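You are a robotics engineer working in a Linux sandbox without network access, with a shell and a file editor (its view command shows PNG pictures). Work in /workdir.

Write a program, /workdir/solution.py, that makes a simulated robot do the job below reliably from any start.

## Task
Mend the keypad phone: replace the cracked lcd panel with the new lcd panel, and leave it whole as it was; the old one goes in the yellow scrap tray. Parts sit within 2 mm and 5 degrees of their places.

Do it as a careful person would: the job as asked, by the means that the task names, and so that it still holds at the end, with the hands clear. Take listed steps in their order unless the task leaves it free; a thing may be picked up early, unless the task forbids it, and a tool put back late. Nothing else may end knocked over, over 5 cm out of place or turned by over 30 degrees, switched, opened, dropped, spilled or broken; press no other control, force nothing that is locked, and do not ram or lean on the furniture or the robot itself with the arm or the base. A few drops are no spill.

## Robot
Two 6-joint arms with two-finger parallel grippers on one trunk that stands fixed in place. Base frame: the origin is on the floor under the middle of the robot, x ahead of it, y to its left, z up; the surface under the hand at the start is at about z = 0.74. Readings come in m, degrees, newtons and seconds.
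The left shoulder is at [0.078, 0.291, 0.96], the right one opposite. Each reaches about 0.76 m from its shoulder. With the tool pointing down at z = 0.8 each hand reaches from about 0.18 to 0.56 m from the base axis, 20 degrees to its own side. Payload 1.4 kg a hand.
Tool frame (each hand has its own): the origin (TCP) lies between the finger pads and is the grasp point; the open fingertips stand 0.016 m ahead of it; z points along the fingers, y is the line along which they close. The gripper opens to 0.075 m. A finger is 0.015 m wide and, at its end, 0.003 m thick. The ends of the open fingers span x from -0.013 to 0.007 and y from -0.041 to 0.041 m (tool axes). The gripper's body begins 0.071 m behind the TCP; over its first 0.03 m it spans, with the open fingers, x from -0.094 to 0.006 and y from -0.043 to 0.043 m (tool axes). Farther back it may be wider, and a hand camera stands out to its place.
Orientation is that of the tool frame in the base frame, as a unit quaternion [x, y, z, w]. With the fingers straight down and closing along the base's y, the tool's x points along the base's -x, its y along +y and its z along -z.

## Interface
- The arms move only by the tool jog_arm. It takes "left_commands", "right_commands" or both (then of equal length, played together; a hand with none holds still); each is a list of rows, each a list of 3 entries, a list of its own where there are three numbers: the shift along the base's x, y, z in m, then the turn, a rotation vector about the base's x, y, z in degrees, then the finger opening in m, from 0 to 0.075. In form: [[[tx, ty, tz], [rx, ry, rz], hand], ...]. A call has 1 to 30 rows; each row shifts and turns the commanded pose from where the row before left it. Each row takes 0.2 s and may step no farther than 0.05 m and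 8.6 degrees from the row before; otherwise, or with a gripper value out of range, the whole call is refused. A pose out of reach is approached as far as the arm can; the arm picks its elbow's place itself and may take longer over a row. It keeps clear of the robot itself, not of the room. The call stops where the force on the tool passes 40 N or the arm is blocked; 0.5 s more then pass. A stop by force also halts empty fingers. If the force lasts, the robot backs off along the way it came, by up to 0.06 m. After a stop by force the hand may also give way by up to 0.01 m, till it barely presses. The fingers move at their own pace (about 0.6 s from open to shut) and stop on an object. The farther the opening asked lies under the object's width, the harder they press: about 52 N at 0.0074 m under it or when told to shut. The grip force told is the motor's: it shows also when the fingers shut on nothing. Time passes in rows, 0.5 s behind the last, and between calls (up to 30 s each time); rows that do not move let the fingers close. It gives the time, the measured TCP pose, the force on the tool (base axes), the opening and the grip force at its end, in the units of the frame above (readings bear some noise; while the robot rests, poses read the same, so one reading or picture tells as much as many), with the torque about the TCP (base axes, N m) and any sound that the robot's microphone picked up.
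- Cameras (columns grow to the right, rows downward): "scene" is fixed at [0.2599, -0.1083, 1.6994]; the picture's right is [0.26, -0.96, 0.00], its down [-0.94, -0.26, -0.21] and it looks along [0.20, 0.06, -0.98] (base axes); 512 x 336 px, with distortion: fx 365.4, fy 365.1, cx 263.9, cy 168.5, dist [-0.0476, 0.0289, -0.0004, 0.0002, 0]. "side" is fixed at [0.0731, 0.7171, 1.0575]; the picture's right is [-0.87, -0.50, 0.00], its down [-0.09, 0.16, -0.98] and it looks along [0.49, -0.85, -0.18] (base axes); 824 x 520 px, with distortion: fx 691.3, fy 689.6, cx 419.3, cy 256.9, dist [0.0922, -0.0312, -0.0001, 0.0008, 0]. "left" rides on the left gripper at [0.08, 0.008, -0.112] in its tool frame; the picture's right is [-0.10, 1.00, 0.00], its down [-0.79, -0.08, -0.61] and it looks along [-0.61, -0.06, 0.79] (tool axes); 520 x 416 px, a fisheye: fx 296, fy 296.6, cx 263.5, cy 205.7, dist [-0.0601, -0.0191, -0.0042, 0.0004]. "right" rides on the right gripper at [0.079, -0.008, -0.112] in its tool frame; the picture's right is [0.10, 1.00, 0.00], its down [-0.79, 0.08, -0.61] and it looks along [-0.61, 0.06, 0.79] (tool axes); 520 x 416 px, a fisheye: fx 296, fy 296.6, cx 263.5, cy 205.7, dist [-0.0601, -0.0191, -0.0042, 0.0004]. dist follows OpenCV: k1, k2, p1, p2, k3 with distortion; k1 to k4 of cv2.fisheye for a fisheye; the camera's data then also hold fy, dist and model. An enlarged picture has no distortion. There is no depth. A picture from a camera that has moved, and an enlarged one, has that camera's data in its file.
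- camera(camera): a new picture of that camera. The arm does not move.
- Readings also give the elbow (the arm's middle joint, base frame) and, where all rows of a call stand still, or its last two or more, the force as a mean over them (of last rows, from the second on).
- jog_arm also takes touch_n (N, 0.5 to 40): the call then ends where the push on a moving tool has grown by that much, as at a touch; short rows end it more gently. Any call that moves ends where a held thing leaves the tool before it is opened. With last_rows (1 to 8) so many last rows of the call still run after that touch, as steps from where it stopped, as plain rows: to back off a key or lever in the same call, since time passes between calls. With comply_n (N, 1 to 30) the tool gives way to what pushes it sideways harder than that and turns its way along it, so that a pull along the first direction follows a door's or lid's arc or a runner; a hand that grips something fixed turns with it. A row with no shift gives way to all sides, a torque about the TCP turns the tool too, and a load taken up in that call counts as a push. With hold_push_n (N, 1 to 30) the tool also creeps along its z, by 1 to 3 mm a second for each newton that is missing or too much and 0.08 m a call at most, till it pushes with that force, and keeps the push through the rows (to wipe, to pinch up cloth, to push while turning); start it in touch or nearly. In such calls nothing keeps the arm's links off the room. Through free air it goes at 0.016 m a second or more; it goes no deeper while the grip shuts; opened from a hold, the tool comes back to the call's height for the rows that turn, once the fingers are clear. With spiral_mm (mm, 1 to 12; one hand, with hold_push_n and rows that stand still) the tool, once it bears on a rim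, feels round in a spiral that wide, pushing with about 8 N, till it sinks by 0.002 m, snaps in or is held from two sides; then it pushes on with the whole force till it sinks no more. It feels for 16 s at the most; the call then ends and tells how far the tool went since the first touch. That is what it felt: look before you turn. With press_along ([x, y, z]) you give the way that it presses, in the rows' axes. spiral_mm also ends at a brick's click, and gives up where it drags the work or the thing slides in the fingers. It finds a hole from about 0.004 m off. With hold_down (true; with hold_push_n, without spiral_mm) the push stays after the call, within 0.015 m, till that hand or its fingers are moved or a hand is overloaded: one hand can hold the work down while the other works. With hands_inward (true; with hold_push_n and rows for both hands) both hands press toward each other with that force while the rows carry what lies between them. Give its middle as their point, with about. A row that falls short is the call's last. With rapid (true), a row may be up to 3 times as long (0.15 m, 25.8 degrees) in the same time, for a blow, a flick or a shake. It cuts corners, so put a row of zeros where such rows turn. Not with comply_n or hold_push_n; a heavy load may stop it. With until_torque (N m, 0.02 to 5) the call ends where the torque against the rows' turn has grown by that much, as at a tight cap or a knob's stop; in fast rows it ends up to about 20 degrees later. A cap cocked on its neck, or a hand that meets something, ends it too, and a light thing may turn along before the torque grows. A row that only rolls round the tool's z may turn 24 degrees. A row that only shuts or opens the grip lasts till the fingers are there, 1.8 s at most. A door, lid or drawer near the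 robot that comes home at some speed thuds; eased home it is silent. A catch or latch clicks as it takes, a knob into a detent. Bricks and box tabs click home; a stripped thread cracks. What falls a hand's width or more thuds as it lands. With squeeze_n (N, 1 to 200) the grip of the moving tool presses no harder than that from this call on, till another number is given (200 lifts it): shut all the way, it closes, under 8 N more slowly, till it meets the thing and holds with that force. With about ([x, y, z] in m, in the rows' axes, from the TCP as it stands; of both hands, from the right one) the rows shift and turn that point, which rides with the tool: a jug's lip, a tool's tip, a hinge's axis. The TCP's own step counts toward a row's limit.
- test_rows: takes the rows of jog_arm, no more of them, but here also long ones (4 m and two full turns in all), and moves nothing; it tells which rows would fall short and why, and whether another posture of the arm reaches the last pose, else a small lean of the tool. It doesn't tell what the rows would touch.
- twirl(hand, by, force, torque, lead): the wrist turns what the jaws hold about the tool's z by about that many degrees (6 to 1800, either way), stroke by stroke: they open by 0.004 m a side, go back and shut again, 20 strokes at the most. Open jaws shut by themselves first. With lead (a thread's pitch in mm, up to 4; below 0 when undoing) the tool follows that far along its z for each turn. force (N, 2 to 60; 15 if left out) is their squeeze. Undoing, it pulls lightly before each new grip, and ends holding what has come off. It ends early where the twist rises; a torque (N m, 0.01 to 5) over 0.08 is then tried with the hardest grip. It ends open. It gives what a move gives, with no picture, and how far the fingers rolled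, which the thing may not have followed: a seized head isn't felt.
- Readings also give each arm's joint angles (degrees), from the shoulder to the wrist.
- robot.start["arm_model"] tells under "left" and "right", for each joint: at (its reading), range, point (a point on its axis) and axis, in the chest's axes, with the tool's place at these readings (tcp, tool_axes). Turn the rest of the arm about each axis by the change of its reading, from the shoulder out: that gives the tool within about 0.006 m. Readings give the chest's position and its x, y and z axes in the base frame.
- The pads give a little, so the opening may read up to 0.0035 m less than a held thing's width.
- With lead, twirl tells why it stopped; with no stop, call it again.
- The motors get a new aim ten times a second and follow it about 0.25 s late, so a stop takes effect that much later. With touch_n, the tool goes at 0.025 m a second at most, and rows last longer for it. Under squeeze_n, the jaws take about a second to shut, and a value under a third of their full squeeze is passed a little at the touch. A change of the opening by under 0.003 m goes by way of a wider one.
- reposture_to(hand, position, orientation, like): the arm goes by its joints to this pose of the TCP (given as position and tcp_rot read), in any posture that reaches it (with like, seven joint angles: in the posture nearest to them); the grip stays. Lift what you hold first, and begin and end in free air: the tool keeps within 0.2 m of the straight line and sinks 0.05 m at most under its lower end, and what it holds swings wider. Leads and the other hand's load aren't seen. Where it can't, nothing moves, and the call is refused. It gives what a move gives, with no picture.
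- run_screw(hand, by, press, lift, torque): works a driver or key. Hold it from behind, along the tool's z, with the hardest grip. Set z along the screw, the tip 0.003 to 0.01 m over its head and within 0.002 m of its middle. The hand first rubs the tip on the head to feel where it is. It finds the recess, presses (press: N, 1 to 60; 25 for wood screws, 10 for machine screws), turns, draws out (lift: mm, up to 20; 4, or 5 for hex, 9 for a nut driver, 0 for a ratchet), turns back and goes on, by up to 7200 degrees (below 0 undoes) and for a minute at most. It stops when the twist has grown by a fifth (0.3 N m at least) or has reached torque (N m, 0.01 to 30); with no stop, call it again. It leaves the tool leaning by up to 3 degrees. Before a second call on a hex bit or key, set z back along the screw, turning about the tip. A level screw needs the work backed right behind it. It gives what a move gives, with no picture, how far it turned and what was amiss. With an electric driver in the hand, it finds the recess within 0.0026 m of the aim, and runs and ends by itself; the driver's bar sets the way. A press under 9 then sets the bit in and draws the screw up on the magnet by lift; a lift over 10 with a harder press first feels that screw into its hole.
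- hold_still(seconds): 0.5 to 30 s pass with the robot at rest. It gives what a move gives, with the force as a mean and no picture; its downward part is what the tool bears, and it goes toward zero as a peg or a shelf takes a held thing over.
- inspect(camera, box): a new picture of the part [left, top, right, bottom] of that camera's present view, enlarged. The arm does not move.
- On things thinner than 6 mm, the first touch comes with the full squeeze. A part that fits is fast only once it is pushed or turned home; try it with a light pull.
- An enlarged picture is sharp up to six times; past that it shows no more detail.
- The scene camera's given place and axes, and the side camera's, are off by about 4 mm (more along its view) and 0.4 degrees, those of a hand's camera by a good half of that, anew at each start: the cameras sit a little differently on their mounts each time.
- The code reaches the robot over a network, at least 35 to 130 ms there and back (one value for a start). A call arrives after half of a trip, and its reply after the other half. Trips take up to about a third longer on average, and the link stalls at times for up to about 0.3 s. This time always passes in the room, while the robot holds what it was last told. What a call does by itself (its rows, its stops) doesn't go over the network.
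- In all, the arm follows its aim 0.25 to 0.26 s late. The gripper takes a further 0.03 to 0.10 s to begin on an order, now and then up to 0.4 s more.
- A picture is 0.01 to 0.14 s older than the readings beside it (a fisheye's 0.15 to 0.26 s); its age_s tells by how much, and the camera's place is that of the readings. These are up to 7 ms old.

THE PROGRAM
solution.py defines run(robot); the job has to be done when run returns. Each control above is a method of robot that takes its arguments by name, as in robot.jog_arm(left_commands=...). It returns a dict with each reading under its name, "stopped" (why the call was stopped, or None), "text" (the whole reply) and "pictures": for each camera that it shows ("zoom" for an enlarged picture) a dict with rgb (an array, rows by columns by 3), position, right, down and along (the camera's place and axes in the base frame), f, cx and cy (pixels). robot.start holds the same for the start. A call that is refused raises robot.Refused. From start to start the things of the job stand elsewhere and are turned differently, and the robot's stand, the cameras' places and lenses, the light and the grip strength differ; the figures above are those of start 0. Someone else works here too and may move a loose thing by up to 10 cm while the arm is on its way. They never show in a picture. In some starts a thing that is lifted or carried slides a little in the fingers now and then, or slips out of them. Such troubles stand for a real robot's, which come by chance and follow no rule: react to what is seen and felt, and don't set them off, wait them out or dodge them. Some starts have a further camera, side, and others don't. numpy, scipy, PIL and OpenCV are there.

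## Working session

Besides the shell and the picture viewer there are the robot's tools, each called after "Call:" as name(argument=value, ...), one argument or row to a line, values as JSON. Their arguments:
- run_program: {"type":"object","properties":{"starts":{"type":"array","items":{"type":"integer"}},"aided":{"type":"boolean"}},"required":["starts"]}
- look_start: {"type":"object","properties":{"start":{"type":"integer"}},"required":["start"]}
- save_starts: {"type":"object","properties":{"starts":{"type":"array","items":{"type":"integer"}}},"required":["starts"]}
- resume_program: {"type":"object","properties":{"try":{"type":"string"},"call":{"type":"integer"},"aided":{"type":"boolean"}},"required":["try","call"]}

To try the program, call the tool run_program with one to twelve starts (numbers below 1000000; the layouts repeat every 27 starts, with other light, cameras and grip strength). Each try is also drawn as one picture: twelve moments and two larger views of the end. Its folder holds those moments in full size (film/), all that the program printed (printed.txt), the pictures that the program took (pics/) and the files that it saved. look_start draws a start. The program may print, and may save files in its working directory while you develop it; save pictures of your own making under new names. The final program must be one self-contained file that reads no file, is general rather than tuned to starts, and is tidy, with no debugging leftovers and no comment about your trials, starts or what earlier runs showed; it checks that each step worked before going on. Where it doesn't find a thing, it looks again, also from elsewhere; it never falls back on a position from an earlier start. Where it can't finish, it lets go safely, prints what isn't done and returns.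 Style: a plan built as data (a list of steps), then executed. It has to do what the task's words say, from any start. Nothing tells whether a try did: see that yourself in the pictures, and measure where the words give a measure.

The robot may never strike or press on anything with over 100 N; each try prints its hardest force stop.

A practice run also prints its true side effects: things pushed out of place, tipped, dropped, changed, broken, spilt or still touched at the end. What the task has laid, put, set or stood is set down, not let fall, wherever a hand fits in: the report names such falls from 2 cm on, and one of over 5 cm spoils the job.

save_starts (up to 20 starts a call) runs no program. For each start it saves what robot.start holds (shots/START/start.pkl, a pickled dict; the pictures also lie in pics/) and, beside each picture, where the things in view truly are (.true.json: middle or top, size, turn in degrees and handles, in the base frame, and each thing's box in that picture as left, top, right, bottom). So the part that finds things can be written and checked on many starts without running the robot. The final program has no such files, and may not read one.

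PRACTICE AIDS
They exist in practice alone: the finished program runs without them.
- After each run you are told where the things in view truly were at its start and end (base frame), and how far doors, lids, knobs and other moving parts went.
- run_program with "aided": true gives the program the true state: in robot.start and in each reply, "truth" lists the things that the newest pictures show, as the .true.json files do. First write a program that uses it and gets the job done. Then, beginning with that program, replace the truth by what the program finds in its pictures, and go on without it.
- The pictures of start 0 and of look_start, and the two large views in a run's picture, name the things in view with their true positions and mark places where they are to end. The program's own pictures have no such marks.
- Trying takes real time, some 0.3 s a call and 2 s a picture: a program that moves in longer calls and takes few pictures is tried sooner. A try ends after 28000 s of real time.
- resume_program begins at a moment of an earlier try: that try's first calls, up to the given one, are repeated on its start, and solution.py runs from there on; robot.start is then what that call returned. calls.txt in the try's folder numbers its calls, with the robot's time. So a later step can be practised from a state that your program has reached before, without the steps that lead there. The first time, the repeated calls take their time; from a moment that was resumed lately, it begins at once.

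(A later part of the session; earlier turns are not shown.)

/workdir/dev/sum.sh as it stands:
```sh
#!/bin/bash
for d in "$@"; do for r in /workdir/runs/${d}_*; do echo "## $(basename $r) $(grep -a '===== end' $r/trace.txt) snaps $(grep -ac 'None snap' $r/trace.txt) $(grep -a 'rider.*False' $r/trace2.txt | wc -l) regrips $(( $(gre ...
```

Call:
run_program(
  starts=[108,109,110,111,112,113,114,115,116,117,118,119],
)

```text
start 108: the program ran to its end; ended at 466 s after 353 calls; force stops 0; side effects: none; picture: runs/080_start108/film.png
truly, at the start (base frame, m): new lcd panel middle [0.549, -0.059, 0.742], turned -57.0 degrees; front housing middle [0.53, 0.093, 0.768], turned -90.0 degrees; rear housing middle [0.53, 0.093, 0.772], turned -90.0 degrees; red back cover middle [0.53, 0.093, 0.777], turned -90.0 degrees; scrap tray top [0.396, 0.026, 0.744], turned 2.0 degrees; yellow scrap tray middle [0.396, 0.026, 0.752], turned 2.0 degrees; purple cell middle [0.455, -0.233, 0.772], turned 98.0 degrees; purple cell middle [0.455, -0.283, 0.772], turned 145.0 degrees; purple cell middle [0.505, -0.232, 0.772], turned -90.0 degrees; purple cell middle [0.505, -0.283, 0.772], turned -43.0 degrees; purple cell middle [0.455, -0.332, 0.772], turned -168.0 degrees; purple cell middle [0.505, -0.332, 0.772], turned 4.0 degrees; purple cell middle [0.455, -0.383, 0.772], turned -121.0 degrees; purple cell middle [0.505, -0.383, 0.772], turned 51.0 degrees
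truly, at the end (base frame, m): new lcd panel middle [0.53, 0.068, 0.767], turned -90.0 degrees; front housing middle [0.53, 0.093, 0.768], turned -90.0 degrees; rear housing middle [0.53, 0.093, 0.772], turned -91.0 degrees; red back cover middle [0.53, 0.093, 0.777], turned -91.0 degrees; cracked lcd panel middle [0.387, 0.029, 0.746], turned 140.0 degrees; scrap tray top [0.396, 0.026, 0.744], turned 2.0 degrees; purple cell middle [0.455, -0.383, 0.772], turned -121.0 degrees; purple cell middle [0.455, -0.332, 0.772], turned -168.0 degrees; purple cell middle [0.455, -0.283, 0.772], turned 145.0 degrees; purple cell middle [0.505, -0.383, 0.772], turned 51.0 degrees; power bank base middle [0.515, -0.503, 0.794], turned -90.0 degrees; purple cell middle [0.505, -0.332, 0.772], turned 4.0 degrees; purple cell middle [0.455, -0.233, 0.772], turned 98.0 degrees; purple cell middle [0.505, -0.283, 0.772], turned -43.0 degrees; purple cell middle [0.505, -0.232, 0.772], turned -90.0 degrees
fit the new panel: the new panel is not where it was

start 109: the program ran to its end; ended at 415 s after 295 calls; force stops 0; side effects: none; picture: runs/080_start109/film.png
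truly, at the start (base frame, m): new lcd panel middle [0.468, -0.131, 0.75], turned -103.0 degrees; front housing middle [0.53, 0.042, 0.768], turned -90.0 degrees; rear housing middle [0.53, 0.042, 0.772], turned -90.0 degrees; red back cover middle [0.53, 0.042, 0.777], turned -90.0 degrees; scrap tray top [0.592, -0.108, 0.744], turned 59.0 degrees; purple cell middle [0.455, -0.283, 0.772], turned 98.0 degrees; purple cell middle [0.505, -0.283, 0.772], turned -90.0 degrees; purple cell middle [0.455, -0.333, 0.772], turned 145.0 degrees; purple cell middle [0.505, -0.333, 0.772], turned -43.0 degrees; yellow scrap tray middle [0.592, -0.108, 0.752], turned 59.0 degrees; purple cell middle [0.455, -0.383, 0.772], turned -168.0 degrees; purple cell middle [0.505, -0.383, 0.772], turned 4.0 degrees; purple cell middle [0.455, -0.433, 0.772], turned -121.0 degrees; purple cell middle [0.505, -0.433, 0.772], turned 51.0 degrees; blue control board middle [0.59, -0.358, 0.755], turned -92.0 degrees
truly, at the end (base frame, m): new lcd panel middle [0.53, 0.018, 0.767], turned -90.0 degrees; front housing middle [0.53, 0.042, 0.768], turned -90.0 degrees; rear housing middle [0.53, 0.042, 0.772], turned -90.0 degrees; red back cover middle [0.53, 0.042, 0.777], turned -90.0 degrees; cracked lcd panel middle [0.593, -0.113, 0.746], turned -162.0 degrees; scrap tray top [0.592, -0.108, 0.744], turned 59.0 degrees; purple cell middle [0.455, -0.433, 0.772], turned -121.0 degrees; purple cell middle [0.455, -0.383, 0.772], turned -168.0 degrees; purple cell middle [0.455, -0.333, 0.772], turned 145.0 degrees; purple cell middle [0.505, -0.433, 0.772], turned 51.0 degrees; purple cell middle [0.455, -0.283, 0.772], turned 98.0 degrees; purple cell middle [0.505, -0.383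, 0.772], turned 4.0 degrees; purple cell middle [0.505, -0.333, 0.772], turned -43.0 degrees; power bank base middle [0.515, -0.553, 0.794], turned -90.0 degrees; purple cell middle [0.505, -0.283, 0.772], turned -90.0 degrees

start 110: the program ran to its end; ended at 411 s after 293 calls; force stops 0; side effects: none; picture: runs/080_start110/film.png
truly, at the start (base frame, m): new lcd panel middle [0.456, -0.069, 0.742], turned -81.0 degrees; front housing middle [0.53, 0.143, 0.768], turned -90.0 degrees; rear housing middle [0.53, 0.143, 0.772], turned -90.0 degrees; red back cover middle [0.53, 0.143, 0.777], turned -90.0 degrees; scrap tray top [0.584, -0.059, 0.744], turned -77.0 degrees; purple cell middle [0.455, -0.183, 0.772], turned 98.0 degrees; purple cell middle [0.455, -0.233, 0.772], turned 145.0 degrees; purple cell middle [0.505, -0.182, 0.772], turned -90.0 degrees; purple cell middle [0.455, -0.282, 0.772], turned -168.0 degrees; purple cell middle [0.505, -0.233, 0.772], turned -43.0 degrees; purple cell middle [0.505, -0.282, 0.772], turned 4.0 degrees; purple cell middle [0.455, -0.333, 0.772], turned -121.0 degrees; yellow scrap tray middle [0.584, -0.059, 0.752], turned -77.0 degrees; purple cell middle [0.505, -0.333, 0.772], turned 51.0 degrees; blue control board middle [0.59, -0.257, 0.755], turned -92.0 degrees
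truly, at the end (base frame, m): new lcd panel middle [0.53, 0.119, 0.767], turned -90.0 degrees; front housing middle [0.53, 0.143, 0.768], turned -90.0 degrees; rear housing middle [0.53, 0.143, 0.772], turned -90.0 degrees; red back cover middle [0.53, 0.143, 0.777], turned -90.0 degrees; cracked lcd panel middle [0.579, -0.065, 0.746], turned -155.0 degrees; scrap tray top [0.584, -0.059, 0.744], turned -77.0 degrees; purple cell middle [0.455, -0.333, 0.772], turned -121.0 degrees; purple cell middle [0.455, -0.282, 0.772], turned -168.0 degrees; power bank base middle [0.515, -0.453, 0.794], turned -90.0 degrees; purple cell middle [0.505, -0.333, 0.772], turned 51.0 degrees; purple cell middle [0.455, -0.233, 0.772], turned 145.0 degrees; purple cell middle [0.505, -0.282, 0.772], turned 4.0 degrees; purple cell middle [0.455, -0.183, 0.772], turned 98.0 degrees; purple cell middle [0.505, -0.233, 0.772], turned -43.0 degrees

start 111: the program ran to its end; ended at 742 s after 499 calls; force stops 0; side effects: none; picture: runs/080_start111/film.png
truly, at the start (base frame, m): new lcd panel middle [0.536, -0.062, 0.742], turned -72.0 degrees; front housing middle [0.53, 0.092, 0.768], turned -90.0 degrees; rear housing middle [0.53, 0.092, 0.772], turned -90.0 degrees; red back cover middle [0.53, 0.092, 0.777], turned -90.0 degrees; scrap tray top [0.661, -0.038, 0.744], turned -92.0 degrees; purple cell middle [0.455, -0.233, 0.772], turned 98.0 degrees; purple cell middle [0.455, -0.283, 0.772], turned 145.0 degrees; purple cell middle [0.505, -0.233, 0.772], turned -90.0 degrees; purple cell middle [0.505, -0.283, 0.772], turned -43.0 degrees; purple cell middle [0.455, -0.333, 0.772], turned -168.0 degrees; purple cell middle [0.505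, -0.333, 0.772], turned 4.0 degrees; purple cell middle [0.455, -0.383, 0.772], turned -121.0 degrees; purple cell middle [0.505, -0.383, 0.772], turned 51.0 degrees; blue control board middle [0.59, -0.308, 0.755], turned -92.0 degrees; yellow scrap tray middle [0.661, -0.038, 0.752], turned -92.0 degrees
truly, at the end (base frame, m): new lcd panel middle [0.53, 0.068, 0.767], turned -90.0 degrees; front housing middle [0.53, 0.092, 0.768], turned -90.0 degrees; rear housing middle [0.53, 0.092, 0.772], turned -90.0 degrees; red back cover middle [0.53, 0.092, 0.777], turned -90.0 degrees; cracked lcd panel middle [0.657, -0.044, 0.746], turned -157.0 degrees; scrap tray top [0.661, -0.038, 0.744], turned -92.0 degrees; purple cell middle [0.455, -0.383, 0.772], turned -121.0 degrees; purple cell middle [0.455, -0.333, 0.772], turned -168.0 degrees; purple cell middle [0.455, -0.283, 0.772], turned 145.0 degrees; purple cell middle [0.505, -0.383, 0.772], turned 51.0 degrees; purple cell middle [0.505, -0.333, 0.772], turned 4.0 degrees; power bank base middle [0.515, -0.503, 0.794], turned -90.0 degrees; purple cell middle [0.455, -0.233, 0.772], turned 98.0 degrees; purple cell middle [0.505, -0.283, 0.772], turned -43.0 degrees; purple cell middle [0.505, -0.233, 0.772], turned -90.0 degrees
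put the board back: the left arm was stopped: stopped in row 10 (left hand): the held thing left the tool; the commanded pose is now the measured one
put the board back: the fingers missed the board
snap the cover on: the left arm was stopped: stopped in row 7 (left hand): the held thing left the tool; the commanded pose is now the measured one

start 112: the program ran to its end; ended at 440 s after 325 calls; force stops 0; side effects: none; picture: runs/080_start112/film.png
truly, at the start (base frame, m): new lcd panel middle [0.48, -0.13, 0.742], turned -124.0 degrees; front housing middle [0.53, 0.092, 0.768], turned -90.0 degrees; rear housing middle [0.53, 0.092, 0.772], turned -90.0 degrees; red back cover middle [0.53, 0.092, 0.777], turned -90.0 degrees; scrap tray top [0.606, -0.06, 0.744], turned -74.0 degrees; purple cell middle [0.455, -0.233, 0.772], turned 98.0 degrees; purple cell middle [0.455, -0.283, 0.772], turned 145.0 degrees; purple cell middle [0.505, -0.233, 0.772], turned -90.0 degrees; purple cell middle [0.505, -0.283, 0.772], turned -43.0 degrees; purple cell middle [0.455, -0.333, 0.772], turned -168.0 degrees; purple cell middle [0.505, -0.333, 0.772], turned 4.0 degrees; purple cell middle [0.455, -0.383, 0.772], turned -121.0 degrees; yellow scrap tray middle [0.606, -0.06, 0.752], turned -74.0 degrees; purple cell middle [0.505, -0.383, 0.772], turned 51.0 degrees; blue control board middle [0.59, -0.308, 0.755], turned -92.0 degrees
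truly, at the end (base frame, m): new lcd panel middle [0.53, 0.069, 0.767], turned -90.0 degrees; front housing middle [0.53, 0.092, 0.768], turned -90.0 degrees; rear housing middle [0.53, 0.092, 0.772], turned -90.0 degrees; red back cover middle [0.53, 0.092, 0.777], turned -90.0 degrees; cracked lcd panel middle [0.601, -0.066, 0.746], turned -157.0 degrees; scrap tray top [0.606, -0.06, 0.744], turned -74.0 degrees; purple cell middle [0.455, -0.383, 0.772], turned -121.0 degrees; purple cell middle [0.455, -0.333, 0.772], turned -168.0 degrees; purple cell middle [0.455, -0.283, 0.772], turned 145.0 degrees; purple cell middle [0.505, -0.383, 0.772], turned 51.0 degrees; purple cell middle [0.505, -0.333, 0.772], turned 4.0 degrees; power bank base middle [0.515, -0.503, 0.794], turned -90.0 degrees; purple cell middle [0.455, -0.233, 0.772], turned 98.0 degrees; purple cell middle [0.505, -0.283, 0.772], turned -43.0 degrees; purple cell middle [0.505, -0.233, 0.772], turned -90.0 degrees

start 113: the program ran to its end; ended at 416 s after 281 calls; force stops 0; side effects: none; picture: runs/080_start113/film.png
truly, at the start (base frame, m): new lcd panel middle [0.448, -0.031, 0.747], turned -66.0 degrees; front housing middle [0.53, 0.143, 0.768], turned -90.0 degrees; rear housing middle [0.53, 0.143, 0.772], turned -90.0 degrees; red back cover middle [0.53, 0.143, 0.777], turned -90.0 degrees; scrap tray top [0.592, -0.082, 0.744], turned -121.0 degrees; purple cell middle [0.455, -0.183, 0.772], turned 98.0 degrees; purple cell middle [0.455, -0.233, 0.772], turned 145.0 degrees; purple cell middle [0.505, -0.182, 0.772], turned -90.0 degrees; purple cell middle [0.455, -0.282, 0.772], turned -168.0 degrees; purple cell middle [0.505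, -0.233, 0.772], turned -43.0 degrees; purple cell middle [0.505, -0.282, 0.772], turned 4.0 degrees; yellow scrap tray middle [0.592, -0.082, 0.752], turned -121.0 degrees; purple cell middle [0.455, -0.333, 0.772], turned -121.0 degrees; purple cell middle [0.505, -0.333, 0.772], turned 51.0 degrees; blue control board middle [0.59, -0.257, 0.755], turned -92.0 degrees
truly, at the end (base frame, m): new lcd panel middle [0.53, 0.118, 0.767], turned -90.0 degrees; front housing middle [0.53, 0.143, 0.768], turned -90.0 degrees; rear housing middle [0.53, 0.143, 0.772], turned -90.0 degrees; red back cover middle [0.53, 0.143, 0.777], turned -90.0 degrees; cracked lcd panel middle [0.585, -0.09, 0.746], turned -158.0 degrees; scrap tray top [0.589, -0.084, 0.744], turned -121.0 degrees; purple cell middle [0.455, -0.333, 0.772], turned -121.0 degrees; purple cell middle [0.455, -0.282, 0.772], turned -168.0 degrees; power bank base middle [0.515, -0.453, 0.794], turned -90.0 degrees; purple cell middle [0.505, -0.333, 0.772], turned 51.0 degrees; purple cell middle [0.455, -0.233, 0.772], turned 145.0 degrees; purple cell middle [0.505, -0.282, 0.772], turned 4.0 degrees; purple cell middle [0.455, -0.183, 0.772], turned 98.0 degrees; purple cell middle [0.505, -0.233, 0.772], turned -43.0 degrees

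start 114: the program ran to its end; ended at 464 s after 321 calls; force stops 0; side effects: none; picture: runs/080_start114/film.png
truly, at the start (base frame, m): new lcd panel middle [0.605, -0.087, 0.742], turned -107.0 degrees; front housing middle [0.53, 0.142, 0.768], turned -90.0 degrees; rear housing middle [0.53, 0.142, 0.772], turned -90.0 degrees; red back cover middle [0.53, 0.142, 0.777], turned -90.0 degrees; scrap tray top [0.641, 0.025, 0.744], turned -21.0 degrees; purple cell middle [0.455, -0.183, 0.772], turned 98.0 degrees; purple cell middle [0.455, -0.233, 0.772], turned 145.0 degrees; purple cell middle [0.505, -0.183, 0.772], turned -90.0 degrees; purple cell middle [0.455, -0.283, 0.772], turned -168.0 degrees; purple cell middle [0.505, -0.233, 0.772], turned -43.0 degrees; purple cell middle [0.505, -0.283, 0.772], turned 4.0 degrees; purple cell middle [0.455, -0.333, 0.772], turned -121.0 degrees; purple cell middle [0.505, -0.333, 0.772], turned 51.0 degrees
truly, at the end (base frame, m): new lcd panel middle [0.53, 0.119, 0.767], turned -90.0 degrees; front housing middle [0.53, 0.142, 0.768], turned -90.0 degrees; rear housing middle [0.53, 0.142, 0.772], turned -90.0 degrees; red back cover middle [0.53, 0.142, 0.777], turned -90.0 degrees; cracked lcd panel middle [0.638, 0.028, 0.746], turned -116.0 degrees; scrap tray top [0.641, 0.025, 0.744], turned -21.0 degrees; purple cell middle [0.455, -0.333, 0.772], turned -121.0 degrees; purple cell middle [0.455, -0.283, 0.772], turned -168.0 degrees; purple cell middle [0.505, -0.333, 0.772], turned 51.0 degrees; power bank base middle [0.515, -0.453, 0.794], turned -90.0 degrees; purple cell middle [0.455, -0.233, 0.772], turned 145.0 degrees; purple cell middle [0.505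, -0.283, 0.772], turned 4.0 degrees; purple cell middle [0.455, -0.183, 0.772], turned 98.0 degrees; purple cell middle [0.505, -0.233, 0.772], turned -43.0 degrees

start 115: the program ran to its end; ended at 416 s after 311 calls; force stops 0; side effects: none; picture: runs/080_start115/film.png
truly, at the start (base frame, m): new lcd panel middle [0.449, -0.165, 0.742], turned -117.0 degrees; front housing middle [0.53, 0.042, 0.768], turned -90.0 degrees; rear housing middle [0.53, 0.042, 0.772], turned -90.0 degrees; red back cover middle [0.53, 0.042, 0.777], turned -90.0 degrees; scrap tray top [0.575, -0.15, 0.744], turned -133.0 degrees; purple cell middle [0.455, -0.283, 0.772], turned 98.0 degrees; purple cell middle [0.455, -0.333, 0.772], turned 145.0 degrees; purple cell middle [0.505, -0.283, 0.772], turned -90.0 degrees; purple cell middle [0.505, -0.333, 0.772], turned -43.0 degrees; purple cell middle [0.455, -0.383, 0.772], turned -168.0 degrees; purple cell middle [0.505, -0.383, 0.772], turned 4.0 degrees; purple cell middle [0.455, -0.433, 0.772], turned -121.0 degrees; yellow scrap tray middle [0.575, -0.15, 0.752], turned -133.0 degrees; purple cell middle [0.505, -0.433, 0.772], turned 51.0 degrees; blue control board middle [0.59, -0.358, 0.755], turned -92.0 degrees; grey top plate middle [0.68, -0.358, 0.752], turned -88.0 degrees
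truly, at the end (base frame, m): new lcd panel middle [0.53, 0.018, 0.767], turned -90.0 degrees; front housing middle [0.53, 0.042, 0.768], turned -90.0 degrees; rear housing middle [0.53, 0.042, 0.772], turned -90.0 degrees; red back cover middle [0.53, 0.042, 0.777], turned -90.0 degrees; cracked lcd panel middle [0.572, -0.154, 0.746], turned -165.0 degrees; scrap tray top [0.575, -0.15, 0.744], turned -133.0 degrees; purple cell middle [0.455, -0.433, 0.772], turned -121.0 degrees; purple cell middle [0.455, -0.383, 0.772], turned -168.0 degrees; purple cell middle [0.455, -0.333, 0.772], turned 145.0 degrees; purple cell middle [0.505, -0.433, 0.772], turned 51.0 degrees; purple cell middle [0.455, -0.283, 0.772], turned 98.0 degrees; purple cell middle [0.505, -0.383, 0.772], turned 4.0 degrees; purple cell middle [0.505, -0.333, 0.772], turned -43.0 degrees; power bank base middle [0.515, -0.553, 0.794], turned -90.0 degrees; purple cell middle [0.505, -0.283, 0.772], turned -90.0 degrees

start 116: the program ran to its end; ended at 622 s after 459 calls; force stops 0; side effects: none; picture: runs/080_start116/film.png
truly, at the start (base frame, m): new lcd panel middle [0.422, -0.123, 0.742], turned -74.0 degrees; front housing middle [0.53, 0.042, 0.768], turned -90.0 degrees; rear housing middle [0.53, 0.042, 0.772], turned -90.0 degrees; red back cover middle [0.53, 0.042, 0.777], turned -90.0 degrees; scrap tray top [0.602, -0.131, 0.744], turned -60.0 degrees; purple cell middle [0.455, -0.283, 0.772], turned 98.0 degrees; purple cell middle [0.455, -0.333, 0.772], turned 145.0 degrees; purple cell middle [0.505, -0.283, 0.772], turned -90.0 degrees; purple cell middle [0.505, -0.333, 0.772], turned -43.0 degrees; purple cell middle [0.455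, -0.383, 0.772], turned -168.0 degrees; purple cell middle [0.505, -0.383, 0.772], turned 4.0 degrees; yellow scrap tray middle [0.602, -0.131, 0.752], turned -60.0 degrees; purple cell middle [0.455, -0.433, 0.772], turned -121.0 degrees; purple cell middle [0.505, -0.433, 0.772], turned 51.0 degrees; blue control board middle [0.59, -0.358, 0.755], turned -92.0 degrees
truly, at the end (base frame, m): new lcd panel middle [0.53, 0.018, 0.767], turned -90.0 degrees; front housing middle [0.53, 0.042, 0.768], turned -90.0 degrees; rear housing middle [0.53, 0.042, 0.772], turned -90.0 degrees; red back cover middle [0.53, 0.042, 0.777], turned -90.0 degrees; cracked lcd panel middle [0.595, -0.132, 0.746], turned 107.0 degrees; scrap tray top [0.602, -0.131, 0.744], turned -60.0 degrees; purple cell middle [0.455, -0.433, 0.772], turned -121.0 degrees; purple cell middle [0.455, -0.383, 0.772], turned -168.0 degrees; purple cell middle [0.455, -0.333, 0.772], turned 145.0 degrees; purple cell middle [0.505, -0.433, 0.772], turned 51.0 degrees; purple cell middle [0.455, -0.283, 0.772], turned 98.0 degrees; purple cell middle [0.505, -0.383, 0.772], turned 4.0 degrees; purple cell middle [0.505, -0.333, 0.772], turned -43.0 degrees; power bank base middle [0.515, -0.553, 0.794], turned -90.0 degrees; purple cell middle [0.505, -0.283, 0.772], turned -90.0 degrees
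put the cracked panel in the scrap tray: the cracked panel is not where it was
fit the new panel: the new panel does not go into its seat

start 117: the program ran to its end; ended at 322 s after 236 calls; force stops 0; side effects: none; picture: runs/080_start117/film.png
truly, at the start (base frame, m): new lcd panel middle [0.455, -0.026, 0.742], turned -98.0 degrees; front housing middle [0.53, 0.042, 0.768], turned -90.0 degrees; rear housing middle [0.53, 0.042, 0.772], turned -90.0 degrees; red back cover middle [0.53, 0.042, 0.777], turned -90.0 degrees; scrap tray top [0.337, -0.03, 0.744], turned -74.0 degrees; yellow scrap tray middle [0.337, -0.03, 0.752], turned -74.0 degrees; purple cell middle [0.455, -0.283, 0.772], turned 98.0 degrees; purple cell middle [0.505, -0.283, 0.772], turned -90.0 degrees; purple cell middle [0.455, -0.333, 0.772], turned 145.0 degrees; purple cell middle [0.505, -0.333, 0.772], turned -43.0 degrees; purple cell middle [0.455, -0.383, 0.772], turned -168.0 degrees; purple cell middle [0.505, -0.383, 0.772], turned 4.0 degrees; purple cell middle [0.455, -0.433, 0.772], turned -121.0 degrees; purple cell middle [0.505, -0.433, 0.772], turned 51.0 degrees; blue control board middle [0.59, -0.358, 0.755], turned -92.0 degrees; leaflet middle [0.735, -0.055, 0.873], turned -76.0 degrees
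truly, at the end (base frame, m): new lcd panel middle [0.53, 0.018, 0.767], turned -90.0 degrees; front housing middle [0.53, 0.042, 0.768], turned -90.0 degrees; rear housing middle [0.53, 0.042, 0.772], turned -90.0 degrees; red back cover middle [0.53, 0.042, 0.777], turned -90.0 degrees; cracked lcd panel middle [0.332, -0.02, 0.746], turned 131.0 degrees; scrap tray top [0.337, -0.03, 0.744], turned -73.0 degrees; purple cell middle [0.455, -0.433, 0.772], turned -121.0 degrees; purple cell middle [0.455, -0.383, 0.772], turned -168.0 degrees; purple cell middle [0.455, -0.333, 0.772], turned 145.0 degrees; purple cell middle [0.505, -0.433, 0.772], turned 51.0 degrees; purple cell middle [0.455, -0.283, 0.772], turned 98.0 degrees; purple cell middle [0.505, -0.383, 0.772], turned 4.0 degrees; purple cell middle [0.505, -0.333, 0.772], turned -43.0 degrees; power bank base middle [0.515, -0.553, 0.794], turned -90.0 degrees; purple cell middle [0.505, -0.283, 0.772], turned -90.0 degrees

start 118: the program ran to its end; ended at 447 s after 325 calls; force stops 0; side effects: none; picture: runs/080_start118/film.png
truly, at the start (base frame, m): new lcd panel middle [0.397, -0.042, 0.742], turned -91.0 degrees; front housing middle [0.53, 0.042, 0.768], turned -90.0 degrees; rear housing middle [0.53, 0.042, 0.772], turned -90.0 degrees; red back cover middle [0.53, 0.042, 0.777], turned -90.0 degrees; scrap tray top [0.606, -0.113, 0.744], turned -152.0 degrees; purple cell middle [0.455, -0.283, 0.772], turned 98.0 degrees; purple cell middle [0.455, -0.333, 0.772], turned 145.0 degrees; purple cell middle [0.505, -0.283, 0.772], turned -90.0 degrees; purple cell middle [0.505, -0.333, 0.772], turned -43.0 degrees; purple cell middle [0.455,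 -0.383, 0.772], turned -168.0 degrees; purple cell middle [0.505, -0.383, 0.772], turned 4.0 degrees; yellow scrap tray middle [0.606, -0.113, 0.752], turned -152.0 degrees; purple cell middle [0.455, -0.433, 0.772], turned -121.0 degrees; purple cell middle [0.505, -0.433, 0.772], turned 51.0 degrees; blue control board middle [0.59, -0.358, 0.755], turned -92.0 degrees
truly, at the end (base frame, m): new lcd panel middle [0.53, 0.019, 0.767], turned -90.0 degrees; front housing middle [0.53, 0.042, 0.768], turned -90.0 degrees; rear housing middle [0.53, 0.042, 0.772], turned -90.0 degrees; red back cover middle [0.53, 0.042, 0.777], turned -90.0 degrees; cracked lcd panel middle [0.593, -0.118, 0.746], turned -161.0 degrees; scrap tray top [0.606, -0.113, 0.744], turned -152.0 degrees; purple cell middle [0.455, -0.433, 0.772], turned -121.0 degrees; purple cell middle [0.455, -0.383, 0.772], turned -168.0 degrees; purple cell middle [0.455, -0.333, 0.772], turned 145.0 degrees; purple cell middle [0.505, -0.433, 0.772], turned 51.0 degrees; purple cell middle [0.455, -0.283, 0.772], turned 98.0 degrees; purple cell middle [0.505, -0.383, 0.772], turned 4.0 degrees; purple cell middle [0.505, -0.333, 0.772], turned -43.0 degrees; power bank base middle [0.515, -0.553, 0.794], turned -90.0 degrees; purple cell middle [0.505, -0.283, 0.772], turned -90.0 degrees

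start 119: the program ran to its end; ended at 561 s after 407 calls; force stops 0; side effects: none; picture: runs/080_start119/film.png
truly, at the start (base frame, m): new lcd panel middle [0.595, -0.139, 0.742], turned -88.0 degrees; front housing middle [0.53, 0.042, 0.768], turned -90.0 degrees; rear housing middle [0.53, 0.042, 0.772], turned -90.0 degrees; red back cover middle [0.53, 0.042, 0.777], turned -90.0 degrees; scrap tray top [0.42, 0.016, 0.744], turned -28.0 degrees; yellow scrap tray middle [0.42, 0.016, 0.752], turned -28.0 degrees; purple cell middle [0.455, -0.283, 0.772], turned 98.0 degrees; purple cell middle [0.505, -0.283, 0.772], turned -90.0 degrees; purple cell middle [0.455, -0.333, 0.772], turned 145.0 degrees; purple cell middle [0.505, -0.333, 0.772], turned -43.0 degrees; purple cell middle [0.455, -0.383, 0.772], turned -168.0 degrees; purple cell middle [0.505, -0.383, 0.772], turned 4.0 degrees
truly, at the end (base frame, m): new lcd panel middle [0.53, 0.018, 0.767], turned -90.0 degrees; front housing middle [0.53, 0.042, 0.768], turned -90.0 degrees; rear housing middle [0.53, 0.042, 0.772], turned -90.0 degrees; red back cover middle [0.53, 0.042, 0.777], turned -90.0 degrees; cracked lcd panel middle [0.408, 0.022, 0.746], turned 141.0 degrees; scrap tray top [0.419, 0.016, 0.744], turned -29.0 degrees; purple cell middle [0.455, -0.433, 0.772], turned -121.0 degrees; purple cell middle [0.455, -0.383, 0.772], turned -168.0 degrees; purple cell middle [0.455, -0.333, 0.772], turned 145.0 degrees; purple cell middle [0.505, -0.433, 0.772], turned 51.0 degrees; purple cell middle [0.455, -0.283, 0.772], turned 98.0 degrees; purple cell middle [0.505, -0.383, 0.772], turned 4.0 degrees; purple cell middle [0.505, -0.333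, 0.772], turned -43.0 degrees; power bank base middle [0.515, -0.553, 0.794], turned -90.0 degrees; purple cell middle [0.505, -0.283, 0.772], turned -90.0 degrees
fit the new panel: the fingers missed the new panel
fit the new panel: the fingers missed the new panel
```

```bash
cd /workdir && cp -r src v/src_080 2>/dev/null; ls v; wc -l src/*.py; cat dev/st.sh; cat build.py
```

```text
M0.pkl
M1.pkl
cal.pkl
final_049.py
fr.pkl
fr2.pkl
m.jpg
m1.jpg
m2.jpg
o.jpg
o.png
src_030
src_032
src_036
src_041
src_047
src_048
src_055
src_057
src_062
src_068
src_070
src_075
src_078
src_080
starts.pkl
    6 src/0_head.py
   86 src/a_geom.py
  254 src/b_vision.py
   65 src/c_shapes.py
  319 src/d_arm.py
   94 src/e_bench.py
  106 src/f_parts.py
  781 src/g_job.py
   14 src/z_run.py
 1725 total
#!/bin/bash
cd /workdir; dev/sum.sh $1; for d in runs/$1_*; do echo "$(basename $d) $(awk '/^FIT/{p=$2; n[p]=0; o[++k]=p} /^=====/{p=""} /^   land 3 3/{if(p)n[p]++} /^  lined/{if(p)l[p]++} END{for(i=1;i<=k;i++) printf "%s:%d(%d) ", o[i], n[o[i]], l[o[i]]}' $d/trace.txt) $(grep -ao 'None \(snap\|pop\|thud\)[a-z ,]*' $d/trace.txt | tr '\n' ';' | sed 's/None //g')"; done
import glob,re,ast,sys
s=''.join(open(f).read() for f in sorted(glob.glob('/workdir/src/*.py')))
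s=''.join(l for l in s.splitlines(True) if not re.match(r'\s*(trace2?|snap)\(',l))
s=re.sub(r'\n{4,}','\n\n\n',s).rstrip('\n')+'\n'
ast.parse(s); open(sys.argv[1] if len(sys.argv)>1 else '/workdir/solution.py','w').write(s); print(len(s.splitlines()),'lines')
```

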